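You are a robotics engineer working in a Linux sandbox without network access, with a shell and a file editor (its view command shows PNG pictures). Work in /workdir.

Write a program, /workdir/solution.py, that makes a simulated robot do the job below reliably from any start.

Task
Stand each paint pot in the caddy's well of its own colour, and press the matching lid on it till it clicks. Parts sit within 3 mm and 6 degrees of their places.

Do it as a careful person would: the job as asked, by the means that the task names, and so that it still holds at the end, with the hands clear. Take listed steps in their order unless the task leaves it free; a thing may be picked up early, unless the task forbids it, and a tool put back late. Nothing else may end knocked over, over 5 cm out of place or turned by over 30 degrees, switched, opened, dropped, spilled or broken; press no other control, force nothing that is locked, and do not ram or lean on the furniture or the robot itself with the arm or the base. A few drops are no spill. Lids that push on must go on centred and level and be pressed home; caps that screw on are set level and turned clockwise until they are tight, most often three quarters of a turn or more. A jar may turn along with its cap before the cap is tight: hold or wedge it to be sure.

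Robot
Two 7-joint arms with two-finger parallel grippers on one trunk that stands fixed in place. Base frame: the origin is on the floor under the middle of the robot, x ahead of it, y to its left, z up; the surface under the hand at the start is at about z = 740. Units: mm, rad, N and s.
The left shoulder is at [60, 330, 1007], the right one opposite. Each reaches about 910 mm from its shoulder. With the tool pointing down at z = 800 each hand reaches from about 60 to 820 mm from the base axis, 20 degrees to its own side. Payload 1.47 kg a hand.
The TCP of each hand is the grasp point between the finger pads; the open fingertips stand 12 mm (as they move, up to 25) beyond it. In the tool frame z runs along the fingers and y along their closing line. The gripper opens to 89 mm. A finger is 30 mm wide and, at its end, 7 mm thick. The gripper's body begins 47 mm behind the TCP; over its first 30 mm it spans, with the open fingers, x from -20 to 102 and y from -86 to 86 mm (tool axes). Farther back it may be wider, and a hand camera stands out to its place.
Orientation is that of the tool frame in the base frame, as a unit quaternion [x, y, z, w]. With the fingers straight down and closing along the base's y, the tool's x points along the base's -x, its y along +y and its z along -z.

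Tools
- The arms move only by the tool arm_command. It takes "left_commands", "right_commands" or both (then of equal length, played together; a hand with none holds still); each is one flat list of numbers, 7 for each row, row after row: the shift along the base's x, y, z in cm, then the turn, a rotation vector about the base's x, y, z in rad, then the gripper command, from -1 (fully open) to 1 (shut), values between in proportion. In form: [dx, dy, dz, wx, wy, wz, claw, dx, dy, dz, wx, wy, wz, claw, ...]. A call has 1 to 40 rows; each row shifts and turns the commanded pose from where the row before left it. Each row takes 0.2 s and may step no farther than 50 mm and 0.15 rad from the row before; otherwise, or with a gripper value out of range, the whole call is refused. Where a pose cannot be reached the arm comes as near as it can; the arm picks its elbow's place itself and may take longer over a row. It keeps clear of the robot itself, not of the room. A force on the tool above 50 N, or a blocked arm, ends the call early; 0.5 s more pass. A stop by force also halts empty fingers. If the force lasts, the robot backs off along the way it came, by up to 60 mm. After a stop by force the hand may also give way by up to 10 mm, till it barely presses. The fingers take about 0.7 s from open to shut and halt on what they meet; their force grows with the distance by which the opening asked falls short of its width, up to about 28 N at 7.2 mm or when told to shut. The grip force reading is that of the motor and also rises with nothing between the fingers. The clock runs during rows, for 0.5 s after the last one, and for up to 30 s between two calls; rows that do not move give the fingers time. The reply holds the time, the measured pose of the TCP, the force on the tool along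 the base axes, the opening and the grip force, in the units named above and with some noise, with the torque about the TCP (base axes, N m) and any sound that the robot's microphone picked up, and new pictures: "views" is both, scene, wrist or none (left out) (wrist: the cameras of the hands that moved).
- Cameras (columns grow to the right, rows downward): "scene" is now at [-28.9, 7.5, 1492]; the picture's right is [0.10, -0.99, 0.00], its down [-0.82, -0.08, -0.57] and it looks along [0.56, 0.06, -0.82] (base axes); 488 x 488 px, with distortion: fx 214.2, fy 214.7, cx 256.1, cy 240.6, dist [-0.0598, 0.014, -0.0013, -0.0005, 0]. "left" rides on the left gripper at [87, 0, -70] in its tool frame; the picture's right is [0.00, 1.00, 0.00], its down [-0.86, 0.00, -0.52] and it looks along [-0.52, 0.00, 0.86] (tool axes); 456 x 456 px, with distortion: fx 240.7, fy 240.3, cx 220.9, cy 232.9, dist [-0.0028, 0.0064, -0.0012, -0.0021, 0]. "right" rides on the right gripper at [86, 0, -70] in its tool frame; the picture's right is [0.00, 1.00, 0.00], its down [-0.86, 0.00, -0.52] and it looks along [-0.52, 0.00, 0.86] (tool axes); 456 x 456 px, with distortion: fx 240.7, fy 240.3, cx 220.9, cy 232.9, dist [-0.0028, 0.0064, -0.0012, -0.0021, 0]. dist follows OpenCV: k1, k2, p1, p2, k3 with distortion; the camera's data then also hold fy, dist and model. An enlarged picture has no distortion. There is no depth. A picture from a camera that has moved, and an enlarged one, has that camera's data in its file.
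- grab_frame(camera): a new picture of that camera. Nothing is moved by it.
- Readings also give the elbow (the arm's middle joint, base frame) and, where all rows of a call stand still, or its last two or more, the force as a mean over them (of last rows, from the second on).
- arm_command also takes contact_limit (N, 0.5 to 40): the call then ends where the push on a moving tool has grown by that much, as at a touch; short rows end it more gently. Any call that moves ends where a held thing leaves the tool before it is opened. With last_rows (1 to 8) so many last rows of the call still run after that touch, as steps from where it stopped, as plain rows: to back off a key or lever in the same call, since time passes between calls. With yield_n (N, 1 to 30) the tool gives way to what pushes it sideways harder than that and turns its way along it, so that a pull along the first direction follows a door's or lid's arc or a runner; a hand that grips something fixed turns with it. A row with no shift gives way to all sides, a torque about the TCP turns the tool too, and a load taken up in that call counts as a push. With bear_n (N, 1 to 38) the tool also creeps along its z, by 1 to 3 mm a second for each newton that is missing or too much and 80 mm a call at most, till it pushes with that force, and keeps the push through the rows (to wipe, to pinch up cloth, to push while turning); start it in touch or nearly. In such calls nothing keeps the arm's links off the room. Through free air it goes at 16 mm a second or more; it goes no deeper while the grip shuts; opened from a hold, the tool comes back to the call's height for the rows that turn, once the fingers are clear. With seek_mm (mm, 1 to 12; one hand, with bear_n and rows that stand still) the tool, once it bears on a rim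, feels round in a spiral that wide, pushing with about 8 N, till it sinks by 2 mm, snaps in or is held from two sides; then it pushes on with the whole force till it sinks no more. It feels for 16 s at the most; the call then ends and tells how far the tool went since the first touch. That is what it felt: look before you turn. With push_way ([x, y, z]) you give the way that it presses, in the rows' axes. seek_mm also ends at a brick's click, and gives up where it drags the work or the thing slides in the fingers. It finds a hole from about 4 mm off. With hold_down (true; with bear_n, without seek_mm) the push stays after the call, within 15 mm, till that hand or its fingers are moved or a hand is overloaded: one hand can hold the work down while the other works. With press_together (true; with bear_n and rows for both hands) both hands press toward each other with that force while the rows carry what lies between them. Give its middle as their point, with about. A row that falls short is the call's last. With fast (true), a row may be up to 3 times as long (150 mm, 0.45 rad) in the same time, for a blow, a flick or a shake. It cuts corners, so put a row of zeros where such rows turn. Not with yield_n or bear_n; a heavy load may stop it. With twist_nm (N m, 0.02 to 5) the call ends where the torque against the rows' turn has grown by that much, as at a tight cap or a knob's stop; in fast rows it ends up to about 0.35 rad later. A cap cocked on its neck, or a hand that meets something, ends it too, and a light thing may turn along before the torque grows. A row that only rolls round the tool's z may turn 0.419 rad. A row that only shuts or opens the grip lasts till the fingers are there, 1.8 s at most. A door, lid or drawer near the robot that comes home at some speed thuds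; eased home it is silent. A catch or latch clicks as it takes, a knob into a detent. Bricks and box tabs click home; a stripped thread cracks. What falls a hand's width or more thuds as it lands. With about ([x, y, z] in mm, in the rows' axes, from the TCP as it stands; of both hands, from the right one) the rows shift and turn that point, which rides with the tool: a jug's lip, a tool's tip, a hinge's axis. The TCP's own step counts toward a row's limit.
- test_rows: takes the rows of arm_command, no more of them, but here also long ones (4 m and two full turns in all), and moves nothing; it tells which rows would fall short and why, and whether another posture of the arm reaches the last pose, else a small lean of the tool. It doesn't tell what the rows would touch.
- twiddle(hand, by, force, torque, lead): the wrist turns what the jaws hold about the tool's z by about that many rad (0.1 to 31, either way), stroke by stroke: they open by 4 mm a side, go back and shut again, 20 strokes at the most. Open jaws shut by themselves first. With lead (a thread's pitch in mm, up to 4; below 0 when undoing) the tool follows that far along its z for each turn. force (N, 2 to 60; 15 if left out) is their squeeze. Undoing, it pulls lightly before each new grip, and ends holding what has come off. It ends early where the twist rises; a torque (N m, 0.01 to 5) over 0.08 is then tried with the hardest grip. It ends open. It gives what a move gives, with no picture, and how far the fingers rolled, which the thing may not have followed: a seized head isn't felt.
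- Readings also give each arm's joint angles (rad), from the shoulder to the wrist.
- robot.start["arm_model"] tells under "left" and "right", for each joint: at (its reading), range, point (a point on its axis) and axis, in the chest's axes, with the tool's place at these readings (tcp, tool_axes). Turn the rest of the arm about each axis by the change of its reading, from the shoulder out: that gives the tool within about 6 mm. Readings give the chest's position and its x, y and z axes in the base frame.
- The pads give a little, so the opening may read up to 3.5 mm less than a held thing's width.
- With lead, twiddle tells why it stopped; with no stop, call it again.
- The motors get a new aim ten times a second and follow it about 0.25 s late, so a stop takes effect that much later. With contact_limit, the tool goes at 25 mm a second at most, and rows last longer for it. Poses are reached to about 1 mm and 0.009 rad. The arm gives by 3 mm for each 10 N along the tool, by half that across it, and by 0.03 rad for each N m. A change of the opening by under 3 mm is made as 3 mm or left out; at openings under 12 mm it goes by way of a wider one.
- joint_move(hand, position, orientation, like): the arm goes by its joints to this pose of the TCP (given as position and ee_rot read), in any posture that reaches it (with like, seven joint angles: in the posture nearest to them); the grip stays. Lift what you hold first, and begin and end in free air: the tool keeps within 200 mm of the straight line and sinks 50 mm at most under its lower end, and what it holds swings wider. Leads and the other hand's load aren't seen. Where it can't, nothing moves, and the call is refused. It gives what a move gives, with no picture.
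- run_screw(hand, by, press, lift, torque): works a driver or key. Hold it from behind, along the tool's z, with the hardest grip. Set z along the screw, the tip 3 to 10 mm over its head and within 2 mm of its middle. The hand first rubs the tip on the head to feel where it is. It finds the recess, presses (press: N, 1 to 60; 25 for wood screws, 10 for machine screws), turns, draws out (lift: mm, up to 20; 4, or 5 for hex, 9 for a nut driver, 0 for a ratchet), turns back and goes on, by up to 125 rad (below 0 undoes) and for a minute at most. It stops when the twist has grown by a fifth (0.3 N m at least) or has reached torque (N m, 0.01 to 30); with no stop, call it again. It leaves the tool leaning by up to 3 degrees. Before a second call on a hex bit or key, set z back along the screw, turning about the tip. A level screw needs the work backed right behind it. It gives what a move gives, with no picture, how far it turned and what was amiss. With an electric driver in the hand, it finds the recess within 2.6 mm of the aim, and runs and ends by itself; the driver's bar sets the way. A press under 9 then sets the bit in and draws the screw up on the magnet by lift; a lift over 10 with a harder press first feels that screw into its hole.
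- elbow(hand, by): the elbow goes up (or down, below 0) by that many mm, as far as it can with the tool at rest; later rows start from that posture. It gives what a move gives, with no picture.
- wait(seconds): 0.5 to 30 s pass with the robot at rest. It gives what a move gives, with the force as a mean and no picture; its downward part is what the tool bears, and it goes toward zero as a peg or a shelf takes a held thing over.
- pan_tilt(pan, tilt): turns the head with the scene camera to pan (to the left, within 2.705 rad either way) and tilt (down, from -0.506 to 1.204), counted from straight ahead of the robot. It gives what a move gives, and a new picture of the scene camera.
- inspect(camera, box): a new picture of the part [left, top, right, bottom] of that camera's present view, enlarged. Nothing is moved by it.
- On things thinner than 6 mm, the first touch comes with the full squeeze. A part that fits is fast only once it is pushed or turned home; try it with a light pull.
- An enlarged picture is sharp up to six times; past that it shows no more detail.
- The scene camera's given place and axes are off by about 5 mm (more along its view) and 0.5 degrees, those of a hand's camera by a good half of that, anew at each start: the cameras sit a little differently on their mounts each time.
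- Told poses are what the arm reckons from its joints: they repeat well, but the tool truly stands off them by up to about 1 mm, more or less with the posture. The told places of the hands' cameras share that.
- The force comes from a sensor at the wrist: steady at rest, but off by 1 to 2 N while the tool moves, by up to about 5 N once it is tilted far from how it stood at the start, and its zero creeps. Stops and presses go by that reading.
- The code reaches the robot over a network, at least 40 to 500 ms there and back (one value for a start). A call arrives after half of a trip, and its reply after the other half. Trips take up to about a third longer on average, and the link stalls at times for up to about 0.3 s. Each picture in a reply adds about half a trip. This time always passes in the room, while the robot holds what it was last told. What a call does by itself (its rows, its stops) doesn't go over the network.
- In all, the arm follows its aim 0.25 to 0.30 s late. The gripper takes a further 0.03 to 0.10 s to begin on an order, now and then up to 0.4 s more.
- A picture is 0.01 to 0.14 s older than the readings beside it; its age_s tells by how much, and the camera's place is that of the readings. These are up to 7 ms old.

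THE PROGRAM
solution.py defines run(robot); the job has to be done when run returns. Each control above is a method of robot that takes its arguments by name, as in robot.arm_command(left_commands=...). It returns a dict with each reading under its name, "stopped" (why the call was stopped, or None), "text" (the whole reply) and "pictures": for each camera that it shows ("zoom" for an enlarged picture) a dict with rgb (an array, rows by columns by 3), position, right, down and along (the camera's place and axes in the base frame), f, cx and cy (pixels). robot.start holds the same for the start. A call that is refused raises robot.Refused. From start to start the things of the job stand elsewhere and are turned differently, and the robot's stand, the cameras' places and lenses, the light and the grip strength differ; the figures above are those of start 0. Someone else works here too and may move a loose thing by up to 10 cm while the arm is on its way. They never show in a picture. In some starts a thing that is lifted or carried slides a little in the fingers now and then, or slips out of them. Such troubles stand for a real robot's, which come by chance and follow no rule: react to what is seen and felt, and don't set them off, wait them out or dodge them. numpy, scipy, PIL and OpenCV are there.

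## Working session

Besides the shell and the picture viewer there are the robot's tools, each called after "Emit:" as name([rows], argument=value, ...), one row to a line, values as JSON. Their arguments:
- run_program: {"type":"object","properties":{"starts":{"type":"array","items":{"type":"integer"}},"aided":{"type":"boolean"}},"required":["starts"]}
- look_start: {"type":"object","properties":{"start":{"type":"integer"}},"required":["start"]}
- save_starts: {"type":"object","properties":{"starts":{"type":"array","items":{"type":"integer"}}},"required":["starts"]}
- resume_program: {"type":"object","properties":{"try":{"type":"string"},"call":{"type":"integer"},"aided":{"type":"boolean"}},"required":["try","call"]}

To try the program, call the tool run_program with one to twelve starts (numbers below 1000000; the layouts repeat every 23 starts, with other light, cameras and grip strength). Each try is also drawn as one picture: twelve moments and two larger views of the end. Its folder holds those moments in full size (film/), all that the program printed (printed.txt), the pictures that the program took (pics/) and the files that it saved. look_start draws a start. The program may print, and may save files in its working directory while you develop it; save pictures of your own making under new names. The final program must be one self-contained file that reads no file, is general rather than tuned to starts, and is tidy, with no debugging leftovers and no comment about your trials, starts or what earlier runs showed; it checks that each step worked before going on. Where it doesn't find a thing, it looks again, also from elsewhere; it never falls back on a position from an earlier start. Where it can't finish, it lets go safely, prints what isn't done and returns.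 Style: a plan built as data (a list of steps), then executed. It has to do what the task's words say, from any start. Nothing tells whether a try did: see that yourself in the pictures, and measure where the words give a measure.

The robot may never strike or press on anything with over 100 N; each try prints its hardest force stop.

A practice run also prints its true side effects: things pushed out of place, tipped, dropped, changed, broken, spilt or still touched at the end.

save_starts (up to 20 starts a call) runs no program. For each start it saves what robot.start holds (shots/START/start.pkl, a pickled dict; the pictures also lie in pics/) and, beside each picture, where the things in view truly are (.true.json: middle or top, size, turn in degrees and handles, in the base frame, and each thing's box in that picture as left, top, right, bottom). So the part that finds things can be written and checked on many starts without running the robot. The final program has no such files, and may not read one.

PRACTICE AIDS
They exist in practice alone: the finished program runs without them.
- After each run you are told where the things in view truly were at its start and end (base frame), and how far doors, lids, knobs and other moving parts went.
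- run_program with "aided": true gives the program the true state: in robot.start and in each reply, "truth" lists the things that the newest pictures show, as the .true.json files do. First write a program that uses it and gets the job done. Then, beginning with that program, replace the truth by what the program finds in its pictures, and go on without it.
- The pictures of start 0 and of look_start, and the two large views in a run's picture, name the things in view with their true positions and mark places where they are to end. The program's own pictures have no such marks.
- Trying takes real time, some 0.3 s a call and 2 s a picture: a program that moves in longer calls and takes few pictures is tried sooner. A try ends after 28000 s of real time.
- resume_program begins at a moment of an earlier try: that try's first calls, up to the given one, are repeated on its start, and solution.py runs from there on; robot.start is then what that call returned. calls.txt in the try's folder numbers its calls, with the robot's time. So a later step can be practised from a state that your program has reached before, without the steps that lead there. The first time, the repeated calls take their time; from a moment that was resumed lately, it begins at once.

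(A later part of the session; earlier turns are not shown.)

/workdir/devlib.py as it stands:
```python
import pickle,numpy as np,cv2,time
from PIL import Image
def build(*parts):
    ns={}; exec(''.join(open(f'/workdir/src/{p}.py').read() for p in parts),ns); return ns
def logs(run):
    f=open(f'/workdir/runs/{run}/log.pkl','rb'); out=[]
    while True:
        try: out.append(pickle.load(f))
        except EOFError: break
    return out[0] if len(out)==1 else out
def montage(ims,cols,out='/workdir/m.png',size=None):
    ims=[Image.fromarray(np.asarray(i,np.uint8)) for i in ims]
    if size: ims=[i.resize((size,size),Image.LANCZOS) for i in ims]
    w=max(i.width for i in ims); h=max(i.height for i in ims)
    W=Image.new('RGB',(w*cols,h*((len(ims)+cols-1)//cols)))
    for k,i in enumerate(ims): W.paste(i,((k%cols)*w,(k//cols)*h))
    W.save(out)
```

View /workdir/m.png

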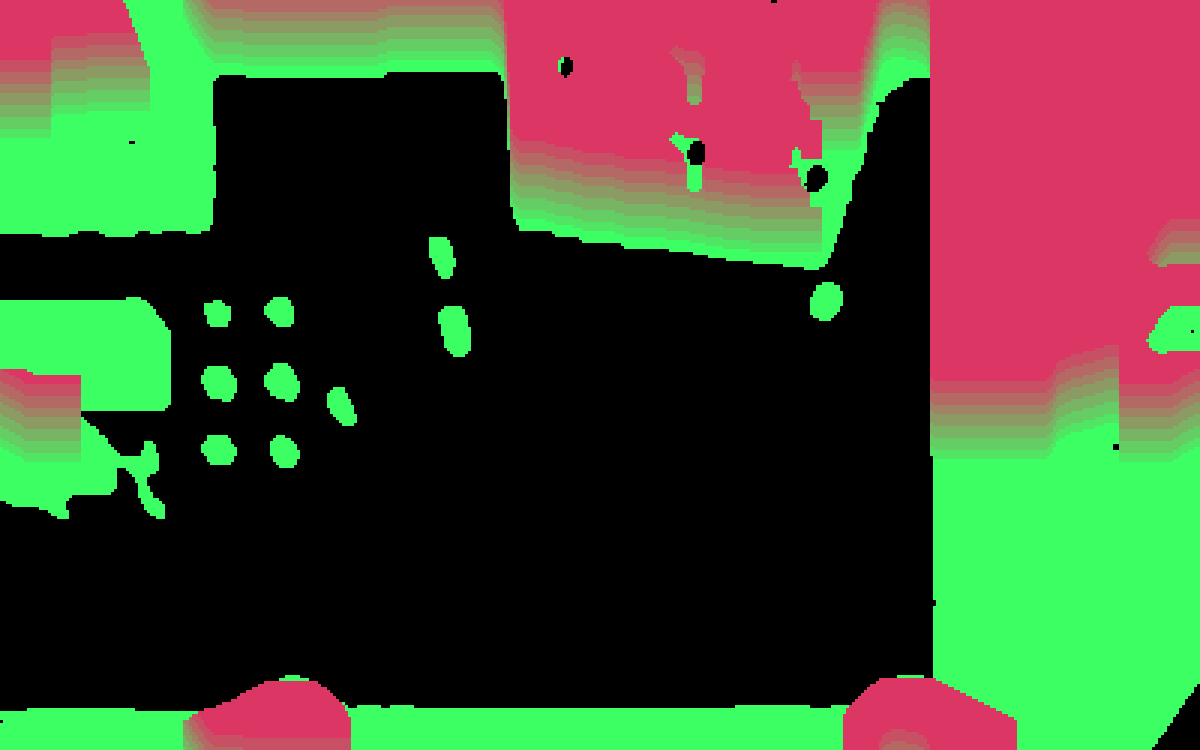

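```bash
cd /workdir && python - <<'E'
from devlib import *
last=None
for n,cam,pic,T,R in logs('017_start24'):
    s=[(k,T[k]['centre'],T[k]['tilt']) for k in('orange paint pot','orange pot lid') if k in T]
    if s!=last and n>340: print(n,s)
    last=s
E
sed -n '/^778 STRAY/,/^792 /p' runs/017_start24/dev.txt | cut -c1-200; sed -n '/^352 FIT/,/^374 /p' runs/017_start24/dev.txt | cut -c1-160
```

```text
346 [('orange paint pot', [657.0, 42.0, 771.0], 0), ('orange pot lid', [641.0, 11.0, 810.0], 1)]
352 [('orange paint pot', [658.0, 43.0, 771.0], 0), ('orange pot lid', [658.0, 43.0, 789.0], 0)]
365 [('orange paint pot', [657.0, 43.0, 771.0], 0), ('orange pot lid', [657.0, 43.0, 788.0], 0)]
786 [('orange paint pot', [657.0, 46.0, 776.0], 14), ('orange pot lid', [657.0, 50.0, 793.0], 14)]
821 [('orange paint pot', [657.0, 45.0, 776.0], 13), ('orange pot lid', [657.0, 49.0, 793.0], 13)]
778 STRAY the green lid [632.   8. 776.] [632.7  10.  772.3] slant 2.7 score 0.82 err [-0.3  1.   0.3] 0
778 CADDY [627.1 -43.2 262. ] 524 []
778 CADDY [627.2 -43.2 262. ] 506 []
778 == choose_turn the green lid
778 TURN right [14.8 -0.4] [11.  -0.  22.8]
780   l a 14  [331.0, 478.9, 949.9] F [-0.1, 0.1, -0.2] w 88.7 t 1287.5  
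782   r a 14  [621.8, 6.6, 832.0] F [-0.2, -0.7, 0.0] w 56.8 t 1291.9  
783   r a 8 ['contact_limit'] [622.0, 7.8, 794.5] F [-0.1, -0.1, 0.5] w 56.8 t 1294.8  
784   r a 1  [621.5, 7.7, 794.4] F [-0.1, -0.3, 0.8] w 42.3 t 1296.6  
785   r a 3  [621.9, 7.4, 832.7] F [0.0, -0.2, -0.1] w 42.3 t 1297.8  
786   r a 2  [621.9, 7.7, 832.9] F [0.1, -0.2, 0.3] w 42.3 t 1298.8  
787 FIT the green lid 4 [633.1  10.2 810.2] lean 0.9 score 0.67 err [ 0.1  0.2 -0.8] 0
787 == set_down
789   r a 8  [431.4, -8.1, 832.8] F [0.3, 0.0, 0.4] w 42.3 t 1302.0  
790   r a 27 ['contact_limit'] [431.2, -7.1, 768.5] F [0.0, -0.4, 1.0] w 42.3 t 1308.0  
790 SHORT -0.2
791   r a 1  [431.0, -7.5, 768.4] F [0.3, -0.2, 0.2] w 50.3 t 1309.0  
792   r a 4  [430.6, -7.7, 826.8] F [0.1, -0.3, 0.0] w 50.3 t 1310.4  
352 FIT the orange lid 4 [658.   43.1 789. ] lean 0.0 score 0.68 err [ 0.   0.1 -0. ] 0
354   r a 6  [666.3, 48.4, 836.0] F [-0.6, 0.1, -0.5] w 0.0 t 594.5  
355   r a 10 ['contact_limit'] [666.2, 48.2, 821.7] F [-0.4, -0.2, 0.7] w 0.0 t 597.0 ['stopped in row 10 (right hand): the force on the tool changed by as much
356   r a 3  [666.8, 48.5, 821.5] F [-2.3, -1.1, 5.9] w 0.0 t 598.2  
357   r a 3  [666.6, 48.5, 821.3] F [-1.5, -1.0, 9.9] w 0.0 t 599.4  
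358   r a 3  [666.8, 48.7, 821.1] F [-3.9, -2.9, 15.9] w 0.0 t 600.6  
359   r a 3  [666.5, 48.5, 821.1] F [-2.9, -1.8, 20.1] w 0.0 t 601.8  
360   r a 3  [666.2, 48.2, 820.0] F [-3.0, -2.9, 23.8] w 0.0 t 603.0 ['heard: snap'] 
361   r a 1  [665.8, 48.0, 820.6] F [-0.5, -0.4, -0.2] w 0.0 t 603.8  
362   r a 2  [666.7, 48.0, 847.6] F [-0.3, -0.6, -0.7] w 0.0 t 604.8  
362 == put_lid_on red
362 GRIP right 0
364   r a 10  [426.9, -310.7, 837.7] F [0.0, -0.1, -0.4] w 59.2 t 608.6  
365   r a 2  [427.3, -310.2, 837.7] F [-0.3, -0.1, -0.3] w 59.2 t 609.6  
365 FIT the red lid 2 [ 428.6 -313.   746. ] lean 0.0 score 1.15 err [-0.4  1.   0. ] 0
366   r a 11 ['contact_limit'] [428.7, -314.0, 783.4] F [-0.6, -0.3, -0.2] w 59.2 t 612.6  
367   r a 2  [428.7, -313.9, 783.6] F [-0.3, -0.2, -0.2] w 59.2 t 613.6  
367 FIT the red lid 2 [ 429.2 -312.3  746. ] lean 0.0 score 1.09 err [0.2 1.7 0. ] 0
368   r a 4 ['contact_limit'] [428.4, -312.4, 766.2] F [-0.2, 0.0, 0.1] w 59.2 t 615.3  
369   r a 1  [428.7, -312.7, 766.5] F [-0.4, 0.1, -0.3] w 42.3 t 617.0  
370   r a 5  [428.9, -312.3, 830.2] F [-0.1, -0.2, -0.3] w 42.3 t 618.6  
370 INJECT drop the red lid
372   r a 16  [573.6, 49.2, 830.2] F [-0.3, -0.5, -0.3] w 42.3 t 622.6  
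373   r a 1  [573.3, 49.3, 830.1] F [-0.3, -0.3, -0.3] w 56.4 t 623.6  
373 SETBACK injected drop of the red lid
373 == recover
375   r a 14  [330.8, -478.7, 951.2] F [-0.1, 0.0, 0.0] w 56.4 t 627.9  
382 == take_stock
382 CADDY [626.8 -44.3 262. ] 393 []
382 CADDY [626.7 -44.3 262. ] 392 []
382 STOCK {'purl': 1.14, 'blul': 1.15, 'grel': 1.14} [ 5.6 -4.8  0. ]
382 == put_lid_on red
382 == search the red lid
382 == examine the red lid [590.  41. 755.]
384   l a 12  [553.7, 60.6, 862.5] F [0.2, -0.5, 0.3] w 88.7 t 637.5  
385   l a 2  [553.7, 60.8, 862.3] F [0.1, -0.5, 0.2] w 88.7 t 638.5  
388   l a 10  [588.0, 28.2, 866.5] F [0.3, -0.2, 0.6] w 88.7 t 641.9  
389   l a 2  [587.6, 28.0, 866.5] F [0.1, 0.0, 0.3] w 88.7 t 642.9  
392   l a 18  [600.7, 49.8, 866.7] F [0.1, 0.2, -0.4] w 88.7 t 647.7  
393   l a 2  [600.6, 49.5, 866.8] F [0.1, 0.1, 0.0] w 88.7 t 648.7  
394 STRAY the red lid [593.  68. 770.] [599.6  80.3 762.4] slant 35.6 score 0.51 err [ 25.6  30.3 -21.6] 38
394 == examine the red lid [598.9  72.1 789. ]
396   l a 10  [562.9, 89.9, 861.8] F [0.0, 0.6, 0.8] w 88.7 t 660.6  
397   l a 2  [562.5, 89.6, 861.8] F [0.1, -0.1, 0.6] w 88.7 t 661.6  
400   l a 10  [597.4, 59.4, 865.3] F [0.5, 0.0, -0.4] w 88.7 t 665.0  
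401   l a 2  [597.2, 59.1, 865.4] F [0.4, -0.2, 0.0] w 88.7 t 666.0  
404   l a 18  [608.2, 80.9, 866.0] F [0.3, -0.3, 0.0] w 88.7 t 670.8  
405   l a 2  [608.4, 81.3, 865.8] F [0.1, -0.2, 0.1] w 88.7 t 671.8  
406 STRAY the red lid [595.9  72.1 767. ] [598.7  80.2 769.1] slant 167.3 score 0.49 err [ 24.7  30.2 -14.9] 38
406 == examine the red lid [878. -58. 755.]
408   l a 12  [330.8, 478.0, 949.7] F [0.4, -0.4, 0.0] w 88.7 t 683.0  
410   r a 16  [825.4, -75.4, 861.9] F [-0.5, -0.7, 0.6] w 88.7 t 687.0  
411   r a 2  [823.7, -75.7, 860.9] F [-0.1, -0.1, 0.0] w 88.7 t 688.8  
414   r a 10  [715.3, -125.0, 866.4] F [0.1, -0.4, -0.7] w 88.7 t 692.0  
415   r a 2  [715.5, -124.9, 866.1] F [-0.3, -0.4, -0.5] w 88.7 t 693.0  
418   r a 18  [709.2, -101.9, 865.8] F [-0.3, -0.3, -0.6] w 88.7 t 697.9  
419   r a 2  [709.1, -101.9, 865.6] F [-0.3, -0.1, -0.8] w 88.7 t 698.9  
420 STRAY the red lid [848. -55. 776.] [847.4 -63.1 784.3] slant 96.8 score 0.52 err [ 273.4 -113.1    0.3] 38
422   r a 12  [518.7, -299.4, 1000.5] F [-0.6, 0.2, -0.8] w 88.7 t 711.6  
423   r a 2  [518.9, -299.2, 1000.5] F [-0.4, 0.1, -0.6] w 88.7 t 712.6  
425   r a 8  [519.4, 0.4, 999.9] F [-0.3, -0.2, -0.4] w 88.7 t 715.4  
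426   r a 2  [519.5, -0.2, 999.5] F [-0.3, 0.0, -0.1] w 88.7 t 716.3  
428   r a 12  [330.7, -478.0, 951.2] F [-0.1, -0.3, -0.3] w 88.7 t 720.5  
430   l a 6  [518.7, 300.5, 999.8] F [0.0, 0.5, 0.3] w 88.7 t 723.2  
431   l a 2  [518.7, 299.2, 999.8] F [0.0, 0.2, 0.1] w 88.7 t 725.0  
431 == examine the red lid [869. -28. 755.]
433   l a 6  [330.7, 479.3, 950.4] F [0.1, -0.3, 0.1] w 88.7 t 727.9  
435   r a 16  [817.1, -49.0, 861.2] F [0.1, -0.2, -0.4] w 88.7 t 732.7  
436   r a 2  [817.0, -47.7, 860.5] F [-0.2, -0.1, 0.0] w 88.7 t 734.4  
439   r a 10  [709.2, -100.3, 867.2] F [-0.4, -0.5, -0.4] w 88.7 t 737.6  
440   r a 2  [708.9, -100.8, 867.4] F [-0.1, -0.2, -0.2] w 88.7 t 738.6  
443   r a 18  [699.7, -77.9, 865.3] F [0.0, -0.5, -0.4] w 88.7 t 743.4  
444   r a 2  [699.7, -77.7, 865.4] F [0.0, -0.3, -0.5] w 88.7 t 744.4  
445 STRAY the red lid [848. -55. 773.] [846.9 -63.3 784.7] slant 94.5 score 0.52 err [ 272.9 -113.3    0.7] 38
445 == examine the red lid [629. 419. 755.]
447   r a 14  [329.0, -477.7, 950.0] F [-0.3, -0.2, -0.4] w 88.7 t 754.2  
449   l a 8  [588.5, 412.9, 861.2] F [-0.4, 0.2, 0.4] w 88.7 t 757.3  
450   l a 2  [588.8, 413.6, 862.0] F [0.0, 0.3, 0.3] w 88.7 t 758.3  
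453   l a 10  [634.0, 406.9, 865.9] F [0.1, -0.1, 0.6] w 88.7 t 761.7  
454   l a 2  [634.0, 407.0, 866.1] F [0.1, -0.2, 0.0] w 88.7 t 762.7  
457   l a 18  [632.1, 432.6, 866.2] F [0.2, 0.1, 0.4] w 88.7 t 767.5  
458   l a 2  [632.1, 432.5, 866.2] F [0.1, -0.4, 0.2] w 88.7 t 768.5  
459 STRAY the red lid [626. 419. 758.] [628.3 419.4 753.2] slant 21.2 score 0.75 err [ 54.3 369.4 -30.8] 38
459 SETBACK the red lid isn't to be seen
459 == recover
461   l a 10  [330.0, 477.6, 949.5] F [0.1, -0.4, 0.0] w 88.7 t 779.0  
468 == take_stock
468 CADDY [626.8 -44.3 262. ] 398 []
468 CADDY [626.7 -44.3 262. ] 392 []
468 STOCK {'purl': 1.13, 'blul': 1.15, 'grel': 1.14} [ 5.6 -4.8  0. ]
468 == put_lid_on red
468 == search the red lid
468 == examine the red lid [590.  41. 755.]
470   l a 12  [554.8, 61.7, 862.0] F [0.0, -0.5, 0.1] w 88.7 t 787.7  
471   l a 2  [555.0, 60.8, 862.5] F [-0.3, -0.1, 0.0] w 88.7 t 789.5  
474   l a 10  [587.4, 27.4, 864.7] F [0.1, -0.3, 0.1] w 88.4 t 792.8  
475   l a 2  [587.5, 27.6, 864.9] F [0.1, -0.2, 0.2] w 88.7 t 793.8  
478   l a 18  [600.3, 49.1, 866.2] F [-0.2, -0.3, 0.5] w 88.7 t 798.6  
479   l a 2  [599.9, 48.7, 866.6] F [0.0, -0.4, 0.1] w 88.7 t 799.6  
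480 STRAY the red lid [593.  68. 770.] [599.4  80.1 762.6] slant 36.0 score 0.51 err [ 25.4  30.1 -21.4] 38
480 == examine the red lid [632. 422. 755.]
482   l a 10  [592.5, 415.4, 861.5] F [0.4, -0.4, 0.3] w 88.7 t 811.6  
483   l a 2  [592.6, 415.6, 861.3] F [-0.2, 0.2, 0.3] w 88.7 t 812.6  
486   l a 10  [639.0, 410.7, 866.5] F [0.2, -0.6, 0.2] w 88.7 t 815.8  
487   l a 2  [638.7, 410.6, 866.5] F [0.1, -0.3, 0.0] w 88.7 t 816.8  
490   l a 18  [635.2, 434.2, 866.2] F [0.1, -0.3, 0.2] w 88.7 t 821.6  
491   l a 2  [635.3, 434.4, 866.5] F [0.1, -0.3, 0.2] w 88.7 t 822.6  
492 STRAY the red lid [629. 422. 758.] [627.6 420.6 752.2] slant 173.5 score 0.76 err [ 53.6 370.6 -31.8] 38
492 == examine the red lid [539. 419. 755.]
494   l a 10  [498.5, 410.8, 861.2] F [0.1, 0.2, -0.3] w 88.4 t 832.1  
495   l a 2  [498.9, 410.8, 861.5] F [0.4, 0.1, 0.3] w 88.7 t 833.1  
498   l a 10  [545.8, 408.9, 866.0] F [0.2, 0.0, 0.1] w 88.7 t 836.4  
499   l a 2  [545.6, 408.6, 865.9] F [0.0, -0.2, 0.0] w 88.7 t 837.4  
502   l a 18  [541.9, 431.9, 865.8] F [0.2, -0.2, -0.2] w 88.7 t 842.2  
503   l a 2  [541.9, 431.4, 865.7] F [0.2, -0.2, -0.1] w 88.7 t 843.2  
504 STRAY the red lid [539. 419. 755.] [538.1 420.5 740.9] slant 49.0 score 0.55 err [-35.9 370.5 -43.1] 38
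506   l a 12  [330.0, 477.9, 949.6] F [0.4, -0.5, 0.1] w 88.7 t 854.5  
507   l j 0  [330.5, 478.5, 950.7] F [0.2, -0.2, -0.1] w 88.7 t 858.5  [-0.499, -0.548, -0.003, 2.592, -0.002, 1.098, -0.499]
509   r a 6  [521.0, -300.0, 1000.1] F [-0.5, 0.0, 0.0] w 88.7 t 860.7  
510   r a 2  [520.9, -300.0, 1000.1] F [-0.6, -0.1, 0.2] w 88.7 t 861.7  
512   r a 8  [521.0, -1.3, 1000.2] F [0.1, -0.7, -0.3] w 88.7 t 864.3  
513   r a 2  [520.0, -0.6, 999.9] F [-0.4, -0.1, -0.4] w 88.7 t 865.3  
515   r a 12  [330.9, -478.0, 950.7] F [-0.1, 0.2, -0.2] w 88.7 t 869.3  
517   l a 6  [519.4, 300.1, 999.7] F [0.2, 0.1, 0.3] w 88.7 t 872.1  
518   l a 2  [519.4, 299.5, 999.7] F [0.0, -0.1, 0.2] w 88.7 t 873.9  
518 == examine the red lid [598.9  72.1 789. ]
520   l a 6  [563.2, 89.9, 861.2] F [0.6, 0.0, 0.4] w 88.7 t 876.0  
521   l a 2  [562.3, 89.5, 861.1] F [0.1, -0.1, 0.2] w 88.7 t 877.0  
524   l a 10  [597.9, 59.9, 866.2] F [-0.1, -0.5, -0.2] w 88.7 t 880.4  
525   l a 2  [597.8, 60.1, 866.4] F [-0.2, -0.5, -0.2] w 88.7 t 881.4  
528   l a 18  [608.4, 81.3, 866.5] F [0.3, -0.3, -0.1] w 88.7 t 886.2  
529   l a 2  [608.6, 81.6, 866.5] F [0.2, -0.2, 0.0] w 88.7 t 887.3  
530 STRAY the red lid [595.9  72.1 767. ] [599.   80.4 769.3] slant 166.9 score 0.49 err [ 25.   30.4 -14.7] 38
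530 SETBACK the red lid isn't to be seen
530 == recover
532   l a 12  [330.4, 477.5, 949.5] F [0.1, -0.2, 0.1] w 88.7 t 901.0  
539 == take_stock
539 CADDY [626.8 -44.3 262. ] 398 []
539 CADDY [626.7 -44.3 262. ] 388 []
539 STOCK {'purl': 1.14, 'blul': 1.15, 'grel': 1.14} [ 5.6 -4.8  0. ]
539 == put_lid_on red
539 == search the red lid
539 == examine the red lid [590.  41. 755.]
541   l a 12  [554.5, 61.1, 862.9] F [0.1, 0.4, -0.1] w 88.7 t 909.1  
542   l a 2  [554.7, 60.6, 862.7] F [0.2, 0.3, 0.2] w 88.7 t 910.9  
545   l a 10  [587.4, 28.7, 866.1] F [0.0, -0.1, -0.3] w 88.7 t 914.9  
546   l a 2  [587.4, 28.6, 866.0] F [0.0, 0.0, -0.2] w 88.7 t 916.7  
549   l a 18  [600.0, 50.2, 865.7] F [0.2, 0.3, 0.1] w 88.7 t 921.5  
550   l a 2  [600.0, 50.2, 865.7] F [0.1, -0.1, 0.0] w 88.7 t 922.5  
551 STRAY the red lid [593.  68. 770.] [599.7  80.2 762.6] slant 35.8 score 0.51 err [ 25.7  30.2 -21.4] 38
551 == examine the red lid [598.9  72.1 789. ]
553   l a 10  [562.9, 89.2, 861.9] F [-0.1, 0.0, 0.1] w 88.7 t 932.1  
554   l a 2  [563.0, 89.3, 861.9] F [0.2, -0.2, 0.1] w 88.7 t 933.1  
557   l a 10  [598.3, 59.9, 865.5] F [0.3, -0.2, 0.3] w 88.7 t 936.5  
558   l a 2  [598.3, 59.7, 865.9] F [0.2, 0.2, 0.1] w 88.7 t 937.5  
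561   l a 18  [607.4, 81.3, 865.7] F [0.2, -0.1, 0.0] w 88.7 t 942.2  
562   l a 2  [607.4, 81.3, 865.6] F [0.3, 0.0, 0.1] w 88.7 t 943.2  
563 STRAY the red lid [595.9  72.1 767. ] [599.4  80.7 769. ] slant 166.5 score 0.48 err [ 25.4  30.7 -15. ] 38
563 == examine the red lid [632. 422. 755.]
565   l a 8  [591.8, 414.5, 861.8] F [0.0, -0.5, 0.1] w 88.7 t 954.0  
566   l a 2  [591.6, 415.4, 862.0] F [0.3, 0.3, 0.1] w 88.7 t 955.0  
569   l a 10  [639.0, 410.3, 865.8] F [0.2, -0.1, -0.3] w 88.7 t 958.1  
570   l a 2  [638.7, 410.0, 865.8] F [0.0, 0.0, 0.0] w 88.7 t 959.1  
573   l a 18  [635.6, 435.0, 866.0] F [0.2, 0.4, -0.2] w 88.7 t 964.0  
574   l a 2  [635.5, 435.5, 866.0] F [0.2, 0.0, -0.3] w 88.7 t 965.0  
575 STRAY the red lid [626. 422. 758.] [627.5 420.6 751.6] slant 156.2 score 0.75 err [ 53.5 370.6 -32.4] 38
577   l a 10  [329.2, 478.5, 949.5] F [0.3, 0.2, 0.2] w 88.7 t 974.8  
579   r a 6  [519.7, -300.4, 999.6] F [-0.3, 0.0, -0.1] w 88.7 t 977.5  
580   r a 2  [519.7, -300.4, 999.6] F [-0.5, 0.2, 0.3] w 88.7 t 979.3  
582   r a 8  [519.1, 0.3, 1000.3] F [-0.2, 0.1, 0.0] w 88.7 t 981.9  
583   r a 2  [519.6, -0.5, 1000.4] F [0.1, 0.2, -0.2] w 88.7 t 982.9  
585   r a 12  [330.7, -476.7, 950.1] F [-0.2, -0.1, -0.2] w 88.7 t 987.1  
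587   l a 6  [519.8, 299.2, 1000.6] F [-0.5, 0.7, 0.2] w 88.7 t 989.3  
588   l a 2  [519.7, 299.6, 1000.6] F [-0.3, 0.6, 0.2] w 88.7 t 990.3  
588 == examine the red lid [872. -28. 755.]
590   l a 6  [330.0, 478.7, 950.5] F [-0.1, -0.1, 0.0] w 88.7 t 992.6  
592   r a 16  [820.1, -47.4, 860.6] F [-0.6, 0.1, -0.8] w 88.7 t 996.7  
593   r a 2  [819.4, -48.8, 862.7] F [-0.3, -0.1, -0.3] w 88.7 t 998.5  
596   r a 10  [711.5, -100.9, 865.2] F [-0.1, -0.3, 0.0] w 88.7 t 1001.9  
597   r a 2  [711.6, -100.7, 864.9] F [-0.2, -0.4, -0.1] w 88.7 t 1002.9  
600   r a 18  [701.8, -76.4, 866.5] F [-0.3, 0.6, 0.0] w 88.7 t 1007.7  
601   r a 2  [702.7, -77.4, 867.0] F [0.0, -0.3, 0.2] w 88.7 t 1008.7  
602 STRAY the red lid [848. -55. 776.] [847.1 -63.1 785.4] slant 94.9 score 0.52 err [ 273.1 -113.1    1.4] 38
602 SETBACK the red lid isn't to be seen
602 == recover
604   r a 14  [329.8, -478.8, 949.6] F [0.0, 0.1, -0.3] w 88.7 t 1019.1  
611 == take_stock
611 CADDY [626.8 -44.3 262. ] 396 []
611 CADDY [626.7 -44.3 262. ] 394 []
611 STOCK {'purl': 1.13, 'blul': 1.15, 'grel': 1.14} [ 5.6 -4.8  0. ]
611 == put_lid_on red
611 == search the red lid
611 == examine the red lid [590.  41. 755.]
613   l a 12  [554.6, 59.2, 860.8] F [0.0, 0.4, -0.1] w 88.7 t 1026.6  
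614   l a 2  [554.5, 60.0, 860.8] F [0.0, 0.1, 0.1] w 88.7 t 1027.6  
617   l a 10  [589.1, 27.7, 865.9] F [-0.1, 0.0, -0.2] w 88.7 t 1031.0  
618   l a 2  [588.9, 27.6, 866.0] F [0.1, 0.1, -0.3] w 88.7 t 1032.0  
621   l a 18  [600.0, 49.5, 865.3] F [-0.1, -0.1, -0.1] w 88.7 t 1036.8  
622   l a 2  [600.1, 49.2, 865.4] F [0.1, 0.3, -0.1] w 88.7 t 1037.8  
623 STRAY the red lid [593.  68. 770.] [599.9  80.4 762.8] slant 35.9 score 0.53 err [ 25.9  30.4 -21.2] 38
623 == examine the red lid [598.9  72.1 789. ]
625   l a 10  [561.1, 89.4, 861.9] F [-0.1, 0.1, 0.3] w 88.7 t 1045.4  
626   l a 2  [561.3, 89.5, 862.0] F [0.2, 0.2, 0.0] w 88.7 t 1046.5  
629   l a 10  [597.3, 59.5, 865.2] F [0.2, 0.1, -0.1] w 88.7 t 1049.9  
630   l a 2  [597.3, 59.6, 865.3] F [0.3, 0.3, -0.1] w 88.7 t 1050.9  
633   l a 18  [608.6, 80.3, 866.0] F [0.3, 0.1, -0.2] w 88.7 t 1055.7  
634   l a 2  [608.8, 80.6, 865.9] F [0.1, 0.3, -0.3] w 88.7 t 1056.7  
635 STRAY the red lid [595.9  72.1 767. ] [599.3  80.3 768.8] slant 168.8 score 0.50 err [ 25.3  30.3 -15.2] 38
635 == examine the red lid [878. -58. 755.]
637   l a 12  [329.2, 478.4, 950.4] F [0.5, 0.3, 0.0] w 88.7 t 1068.1  
639   r a 16  [825.9, -74.9, 860.8] F [-0.2, 0.2, -0.1] w 88.7 t 1072.2  
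640   r a 2  [826.7, -76.0, 861.4] F [-0.4, 0.2, 0.2] w 88.7 t 1073.2  
643   r a 10  [714.7, -124.5, 866.4] F [-0.1, 0.0, -0.6] w 88.7 t 1076.6  
644   r a 2  [714.9, -124.4, 866.7] F [0.0, -0.2, -0.1] w 88.7 t 1077.6  
647   r a 18  [708.0, -101.9, 866.7] F [0.0, -0.1, -0.1] w 88.7 t 1082.4  
648   r a 2  [708.0, -101.6, 866.6] F [0.0, -0.4, -0.2] w 88.7 t 1083.4  
649 STRAY the red lid [848. -55. 776.] [847.7 -63.9 785.1] slant 97.8 score 0.51 err [ 273.7 -113.9    1.1] 38
651   r a 12  [519.0, -299.4, 999.6] F [-0.5, 0.1, -0.5] w 88.7 t 1091.0  
652   r a 2  [519.2, -299.3, 999.9] F [-0.6, -0.3, -0.2] w 88.7 t 1092.0  
654   r a 8  [521.2, -0.5, 998.8] F [0.2, 0.2, 0.0] w 88.7 t 1094.5  
655   r a 2  [520.7, -0.5, 999.1] F [-0.1, 0.2, -0.2] w 88.7 t 1095.5  
657   r a 12  [329.1, -478.3, 950.4] F [0.0, 0.1, -0.2] w 88.7 t 1099.0  
659   l a 6  [521.2, 299.6, 999.8] F [-0.1, 1.0, -0.7] w 88.7 t 1101.0  
660   l a 2  [520.9, 299.9, 999.8] F [0.1, 0.5, -0.2] w 88.7 t 1102.0  
660 == examine the red lid [869. -28. 755.]
662   l a 6  [329.7, 478.0, 950.1] F [0.3, 0.7, 0.2] w 88.7 t 1104.0  
664   r a 16  [818.5, -49.2, 863.5] F [-0.3, -0.1, 0.3] w 88.7 t 1108.8  
665   r a 2  [817.4, -47.9, 862.4] F [-0.1, 0.2, 0.3] w 88.7 t 1110.5  
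668   r a 10  [708.6, -100.1, 866.7] F [-0.2, -0.1, 0.2] w 88.7 t 1113.7  
669   r a 2  [708.7, -100.5, 866.9] F [0.1, 0.0, 0.0] w 88.7 t 1114.7  
672   r a 18  [699.0, -77.0, 865.1] F [-0.2, 0.3, 0.0] w 88.7 t 1119.5  
673   r a 2  [699.3, -77.4, 865.6] F [0.1, 0.0, -0.4] w 88.7 t 1120.5  
674 STRAY the red lid [848. -55. 776.] [846.8 -62.8 786.5] slant 94.8 score 0.53 err [ 272.8 -112.8    2.5] 38
674 == examine the red lid [629. 419. 755.]
676   r a 14  [330.9, -478.9, 949.6] F [-0.3, -0.2, 0.0] w 88.7 t 1129.7  
678   l a 8  [589.4, 412.6, 861.9] F [-0.1, 0.3, 0.1] w 88.7 t 1132.1  
679   l a 2  [589.4, 412.6, 862.0] F [-0.1, 0.4, 0.2] w 88.7 t 1133.1  
682   l a 10  [635.5, 407.6, 866.0] F [0.3, -0.5, 0.4] w 88.7 t 1136.4  
683   l a 2  [635.3, 407.5, 865.7] F [-0.2, -0.2, -0.1] w 88.7 t 1137.4  
686   l a 18  [631.7, 431.0, 865.5] F [-0.2, 0.1, 0.0] w 88.4 t 1142.1  
687   l a 2  [631.9, 430.8, 865.8] F [0.0, 0.2, -0.1] w 88.7 t 1143.1  
688 STRAY the red lid [629. 422. 758.] [627.6 420.2 752. ] slant 174.3 score 0.72 err [ 53.6 370.2 -32. ] 38
688 SETBACK the red lid isn't to be seen
688 == recover
690   l a 10  [329.3, 479.3, 949.4] F [-0.2, 0.2, -0.5] w 88.7 t 1154.1  
697 == take_stock
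697 CADDY [626.8 -44.3 262. ] 398 []
697 CADDY [626.7 -44.3 262. ] 392 []
697 STOCK {'purl': 1.14, 'blul': 1.15, 'grel': 1.14} [ 5.6 -4.8  0. ]
697 == put_lid_on purple
697 GRIP right 0
699   r a 12  [450.8, 26.9, 837.2] F [0.1, -0.6, -0.3] w 58.8 t 1163.3  
700   r a 2  [450.7, 26.5, 837.3] F [0.0, -0.3, -0.2] w 58.8 t 1164.3  
700 FIT the purple lid 2 [449.3  26.1 746. ] lean 0.0 score 1.09 err [-0.7  0.1  0. ] 0
701   r a 11 ['contact_limit'] [449.3, 27.1, 783.7] F [-0.1, 0.2, 0.1] w 58.8 t 1167.3  
702   r a 2  [448.7, 25.9, 784.0] F [0.0, -0.2, 0.3] w 58.8 t 1169.1  
702 FIT the purple lid 2 [450.1  26.3 746. ] lean 0.0 score 1.05 err [0.1 0.3 0. ] 0
703   r a 4 ['contact_limit'] [450.4, 26.9, 765.9] F [0.4, -0.3, 0.1] w 58.8 t 1170.7  
704   r a 1  [450.4, 26.2, 765.9] F [0.3, -0.1, 0.1] w 41.7 t 1172.2  
705   r a 5  [449.9, 25.9, 830.4] F [0.0, -0.5, -0.2] w 41.7 t 1173.8  
707   r a 10  [535.0, -159.4, 829.5] F [0.0, -0.4, -0.1] w 41.7 t 1176.6  
708   r a 2  [534.8, -159.5, 829.2] F [0.2, -0.5, -0.1] w 41.7 t 1177.6  
709 FIT the purple lid 4 [ 533.6 -159.7  808.9] lean 0.2 score 0.72 err [-0.4  0.3 -0.1] 0
709 CADDY [627.1 -44.6 262.2] 88 []
709 CADDY [627.2 -44.6 262.2] 88 []
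710   r a 2  [570.1, -148.8, 830.3] F [-0.2, -0.7, -0.1] w 41.7 t 1179.3  
711   r a 11 ['contact_limit'] [570.1, -148.8, 809.3] F [0.3, 0.5, 0.8] w 41.7 t 1182.0 ['stopped in row 10 (right hand): the force on the tool changed by as mu
711 SHORT -0.0
712   r a 1  [570.0, -148.9, 809.2] F [0.2, 0.1, 0.2] w 50.8 t 1183.0  
713   r a 2  [569.9, -148.5, 826.6] F [-0.1, -0.2, -0.1] w 50.8 t 1184.0  
714   r a 2  [569.9, -148.6, 826.2] F [0.0, -0.2, -0.2] w 50.8 t 1185.0  
714 FIT the purple lid 4 [ 569.1 -148.8  788.8] lean 0.3 score 0.65 err [ 0.1  0.2 -0.2] 0
716   r a 4  [568.6, -149.2, 833.7] F [0.5, 0.0, -0.2] w 0.0 t 1187.5  
717   r a 10 ['contact_limit'] [569.1, -149.2, 819.4] F [0.1, -0.3, 0.7] w 0.0 t 1190.1 ['stopped in row 10 (right hand): the force on the tool changed by as mu
718   r a 3  [569.5, -148.9, 819.2] F [-1.7, -1.7, 8.8] w 0.0 t 1191.3  
719   r a 3  [569.7, -149.0, 818.8] F [-3.6, -2.1, 16.1] w 0.0 t 1192.5  
720   r a 3  [569.1, -149.4, 817.7] F [-5.5, -2.6, 22.7] w 0.0 t 1193.7 ['heard: snap'] 
721   r a 1  [568.1, -149.4, 818.5] F [0.1, -0.1, -0.2] w 0.0 t 1194.5  
722   r a 2  [570.2, -149.1, 845.8] F [-0.1, -0.2, 0.2] w 0.0 t 1195.5  
722 == put_lid_on blue
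722 GRIP right 15
724   r a 8  [808.2, -316.3, 840.5] F [-0.5, 0.0, -0.3] w 59.2 t 1199.2  
725   r a 2  [809.2, -317.2, 840.1] F [-0.8, -0.2, 0.0] w 59.2 t 1201.0  
725 FIT the blue lid 2 [ 814.5 -318.7  746. ] lean 0.0 score 1.11 err [-0.5 -0.7  0. ] 0
726   r a 11 ['contact_limit'] [813.3, -318.8, 787.6] F [-0.2, 0.1, -0.2] w 59.2 t 1204.0  
727   r a 2  [813.2, -318.5, 787.7] F [-0.3, 0.3, -0.1] w 59.2 t 1205.0  
727 FIT the blue lid 2 [ 814.9 -318.5  746. ] lean 0.0 score 1.03 err [-0.1 -0.5  0. ] 0
728   r a 4 ['contact_limit'] [814.1, -317.9, 768.9] F [-0.2, -0.3, 0.5] w 59.2 t 1206.6  
729   r a 1  [814.1, -317.9, 769.0] F [-0.5, -0.3, 0.1] w 42.3 t 1208.1  
730   r a 5  [814.0, -317.9, 832.2] F [-0.2, 0.3, -0.1] w 42.3 t 1209.7  
732   r a 12  [599.0, -147.5, 834.1] F [0.2, -0.4, -0.2] w 42.3 t 1212.9  
733   r a 2  [599.2, -147.6, 834.0] F [0.2, -0.1, -0.1] w 42.3 t 1213.9  
734 FIT the blue lid 4 [ 600.6 -147.3  810.7] lean 0.3 score 0.69 err [ 0.6 -0.3 -0.3] 0
734 CADDY [627.4 -44.8 262.4] 132 []
734 CADDY [627.4 -44.8 262.4] 131 []
735   r a 2  [632.5, -137.1, 832.6] F [-0.5, 0.1, 0.3] w 42.3 t 1215.7  
736   r a 11 ['contact_limit'] [632.5, -135.3, 812.3] F [-0.7, -0.1, 1.3] w 42.3 t 1218.7 ['stopped in row 11 (right hand): the force on the tool changed by as 
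736 SHORT -0.0
737   r a 1  [631.5, -135.5, 812.5] F [-0.4, 0.0, 0.1] w 51.2 t 1219.7  
738   r a 2  [631.3, -135.7, 829.8] F [-0.1, -0.2, -0.1] w 51.2 t 1220.7  
739   r a 2  [631.2, -135.6, 829.4] F [0.1, -0.3, -0.4] w 51.2 t 1221.7  
739 FIT the blue lid 4 [ 634.  -135.2  789.5] lean 3.0 score 0.73 err [ 1.  -0.2  0.5] 0
741   r a 4  [633.2, -135.8, 833.3] F [0.1, -0.1, -0.2] w 0.0 t 1224.1  
742   r a 10 ['contact_limit'] [633.9, -135.4, 819.3] F [-0.4, 0.1, 0.7] w 0.0 t 1226.9 ['stopped in row 10 (right hand): the force on the tool changed by as mu
743   r a 3  [634.1, -135.1, 819.0] F [-1.5, -1.0, 7.2] w 0.0 t 1228.1  
744   r a 3  [633.8, -135.4, 817.8] F [-3.9, -1.4, 12.6] w 0.0 t 1229.3 ['heard: snap'] 
745   r a 1  [633.5, -135.9, 819.4] F [0.2, -0.6, 0.0] w 0.0 t 1230.1  
746   r a 2  [632.9, -135.6, 844.0] F [0.0, -0.6, -0.3] w 0.0 t 1231.1  
746 == put_lid_on green
746 GRIP right 0
748   r a 6  [439.1, -129.6, 837.7] F [-0.2, -0.3, -0.3] w 59.2 t 1234.1  
749   r a 2  [439.5, -129.4, 837.9] F [-0.1, 0.2, 0.4] w 59.2 t 1235.1  
749 FIT the green lid 2 [ 439.5 -130.3  746. ] lean 0.0 score 1.11 err [ 0.5 -0.3  0. ] 0
750   r a 11 ['contact_limit'] [439.0, -129.7, 784.0] F [0.4, -0.2, 0.3] w 59.2 t 1238.2  
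751   r a 2  [438.9, -130.0, 784.1] F [0.3, 0.0, 0.0] w 59.2 t 1239.2  
751 FIT the green lid 2 [ 438.4 -130.   746. ] lean 0.0 score 1.08 err [-0.6  0.   0. ] 0
752   r a 4 ['contact_limit'] [438.9, -130.0, 765.6] F [-0.2, 0.1, 0.2] w 59.2 t 1240.8  
753   r a 1  [439.0, -129.9, 765.7] F [-0.4, 0.2, 0.2] w 41.7 t 1242.3  
754   r a 5  [438.5, -129.9, 829.4] F [-0.1, -0.1, 0.2] w 41.7 t 1243.9  
754 INJECT drop the green lid
756   r a 10  [630.9, 11.1, 829.9] F [0.7, 0.3, 0.4] w 41.7 t 1246.8  
757   r a 1  [630.1, 11.1, 829.6] F [0.1, -0.2, 0.4] w 56.8 t 1247.8  
757 SETBACK injected drop of the green lid
757 == recover
759   r a 14  [331.1, -478.2, 950.0] F [0.1, -0.1, 0.4] w 56.8 t 1252.1  
766 == take_stock
766 CADDY [626.6 -44.3 261.9] 357 []
766 CADDY [626.8 -44.3 262. ] 325 []
766 STOCK {} [ 5.6 -4.8  0. ]
766 == put_lid_on green
766 == search the green lid
766 == examine the green lid [650.  11. 755.]
768   l a 12  [615.3, 30.4, 862.8] F [0.0, 0.0, 0.2] w 88.7 t 1261.1  
769   l a 2  [615.4, 30.0, 861.8] F [0.0, 0.1, 0.3] w 88.7 t 1262.9  
772   l a 10  [648.1, -1.8, 865.8] F [-0.1, -0.2, -0.5] w 88.7 t 1266.3  
773   l a 2  [647.7, -1.8, 866.0] F [-0.2, 0.1, -0.2] w 88.7 t 1267.3  
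776   l a 18  [660.2, 19.3, 866.2] F [0.0, -0.2, -0.1] w 88.4 t 1272.0  
777   l a 2  [660.2, 19.4, 866.2] F [0.0, -0.3, -0.3] w 88.7 t 1273.0  
778 STRAY the green lid [632.   8. 776.] [632.7  10.  772.3] slant 2.7 score 0.82 err [-0.3  1.   0.3] 0
778 CADDY [627.1 -43.2 262. ] 524 []
778 CADDY [627.2 -43.2 262. ] 506 []
778 == choose_turn the green lid
778 TURN right [14.8 -0.4] [11.  -0.  22.8]
780   l a 14  [331.0, 478.9, 949.9] F [-0.1, 0.1, -0.2] w 88.7 t 1287.5  
782   r a 14  [621.8, 6.6, 832.0] F [-0.2, -0.7, 0.0] w 56.8 t 1291.9  
783   r a 8 ['contact_limit'] [622.0, 7.8, 794.5] F [-0.1, -0.1, 0.5] w 56.8 t 1294.8  
784   r a 1  [621.5, 7.7, 794.4] F [-0.1, -0.3, 0.8] w 42.3 t 1296.6  
785   r a 3  [621.9, 7.4, 832.7] F [0.0, -0.2, -0.1] w 42.3 t 1297.8  
786   r a 2  [621.9, 7.7, 832.9] F [0.1, -0.2, 0.3] w 42.3 t 1298.8  
787 FIT the green lid 4 [633.1  10.2 810.2] lean 0.9 score 0.67 err [ 0.1  0.2 -0.8] 0
787 == set_down
789   r a 8  [431.4, -8.1, 832.8] F [0.3, 0.0, 0.4] w 42.3 t 1302.0  
790   r a 27 ['contact_limit'] [431.2, -7.1, 768.5] F [0.0, -0.4, 1.0] w 42.3 t 1308.0  
790 SHORT -0.2
791   r a 1  [431.0, -7.5, 768.4] F [0.3, -0.2, 0.2] w 50.3 t 1309.0  
792   r a 4  [430.6, -7.7, 826.8] F [0.1, -0.3, 0.0] w 50.3 t 1310.4  
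792 == examine the green lid [440.   0. 746.]
794   r a 4  [410.0, -26.6, 862.0] F [-0.3, 0.3, 0.3] w 88.4 t 1312.0  
795   r a 2  [410.3, -26.7, 862.4] F [0.0, 0.5, 0.0] w 88.4 t 1313.0  
798   r a 10  [450.7, -6.3, 866.4] F [-0.2, -0.4, 0.2] w 88.4 t 1316.2  
799   r a 2  [450.7, -6.3, 866.4] F [-0.2, -0.1, 0.2] w 88.4 t 1317.2  
802   r a 18  [434.8, 11.6, 866.4] F [0.1, 0.0, 0.1] w 88.4 t 1322.0  
803   r a 2  [434.8, 11.4, 866.1] F [-0.1, -0.3, 0.0] w 88.4 t 1323.0  
804 STRAY the green lid [440.   0. 758.] [439.7   0.4 746.6] slant 3.7 score 1.05 err [-0.3  0.4  0.6] 0
804 GRIP right 5
806   r a 10  [440.6, 0.4, 839.5] F [-0.5, -0.6, -0.1] w 58.5 t 1332.0  
807   r a 2  [439.6, 0.4, 839.7] F [-0.4, 0.0, -0.1] w 58.5 t 1333.0  
807 FIT the green lid 2 [439.5   0.2 746. ] lean 0.0 score 1.11 err [-0.5  0.2  0. ] 0
808   r a 11 ['contact_limit'] [439.9, 0.4, 784.3] F [0.0, -0.5, 0.4] w 58.5 t 1336.0  
809   r a 2  [439.8, 0.4, 784.4] F [-0.1, -0.5, 0.1] w 58.5 t 1337.0  
809 FIT the green lid 2 [440.    0.6 746. ] lean 0.0 score 1.10 err [0.  0.6 0. ] 0
810   r a 4 ['contact_limit'] [440.2, 0.1, 767.0] F [0.0, -0.1, -0.1] w 58.5 t 1338.6  
811   r a 1  [440.1, 0.1, 767.0] F [-0.2, 0.1, 0.0] w 42.3 t 1340.3  
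812   r a 5  [439.5, 0.2, 831.6] F [0.3, 0.1, 0.3] w 42.3 t 1342.0  
814   r a 10  [638.0, -102.2, 830.4] F [0.1, -0.1, 0.0] w 42.3 t 1344.7  
815   r a 2  [637.7, -102.7, 830.2] F [0.1, -0.2, 0.2] w 42.3 t 1345.7  
816 FIT the green lid 4 [ 637.6 -102.8  809.2] lean 0.3 score 0.68 err [0.6 0.2 0.2] 1
816 CADDY [627.7 -44.5 262.3] 135 []
816 CADDY [627.7 -44.5 262.3] 132 []
817   r a 2  [666.6, -81.6, 831.0] F [-0.1, -0.1, 0.2] w 42.3 t 1347.6  
818   r a 11 ['contact_limit'] [667.2, -82.7, 810.6] F [0.1, -0.2, 1.1] w 42.3 t 1350.4 ['stopped in row 11 (right hand): the force on the tool changed by as mu
818 SHORT 0.6
819   r a 1  [667.1, -82.8, 810.5] F [-0.2, -0.3, 0.3] w 51.2 t 1351.4  
820   r a 2  [666.7, -83.2, 827.5] F [-0.1, 0.1, -0.3] w 51.2 t 1352.4  
821   r a 2  [666.8, -83.1, 827.5] F [0.1, 0.1, 0.0] w 51.2 t 1353.4  
821 FIT the green lid 4 [667.4 -82.7 788.6] lean 0.7 score 0.60 err [ 0.4  0.3 -0.4] 0
823   r a 4  [666.2, -83.2, 833.5] F [0.1, -0.3, -0.2] w 0.0 t 1355.8  
824   r a 10 ['contact_limit'] [666.3, -82.9, 819.9] F [-0.1, -0.2, 1.0] w 0.0 t 1358.3 ['stopped in row 10 (right hand): the force on the tool changed by as mu
825   r a 3  [667.0, -82.6, 819.7] F [-1.9, -0.7, 7.0] w 0.0 t 1359.5  
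826   r a 3  [667.0, -82.7, 819.5] F [-4.7, -1.0, 12.7] w 0.0 t 1360.8  
827   r a 3  [666.5, -83.0, 818.2] F [-4.5, -1.0, 17.7] w 0.0 t 1362.0 ['heard: snap'] 
828   r a 1  [666.2, -83.1, 818.7] F [-0.5, -0.2, 0.5] w 0.0 t 1362.8  
829   r a 2  [666.6, -82.7, 845.7] F [0.0, 0.0, -0.6] w 0.0 t 1363.8  
831   r a 12  [329.0, -478.3, 950.1] F [-0.2, 0.0, 0.1] w 0.0 t 1367.0  
832   r j 0  [329.9, -478.7, 950.6] F [0.1, 0.1, 0.2] w 0.0 t 1371.1  [-0.504, -0.55, 0.0, 2.595, 0.003, 1.094, -0.504]
832 END real 3725 cpu 317 mem 253
```

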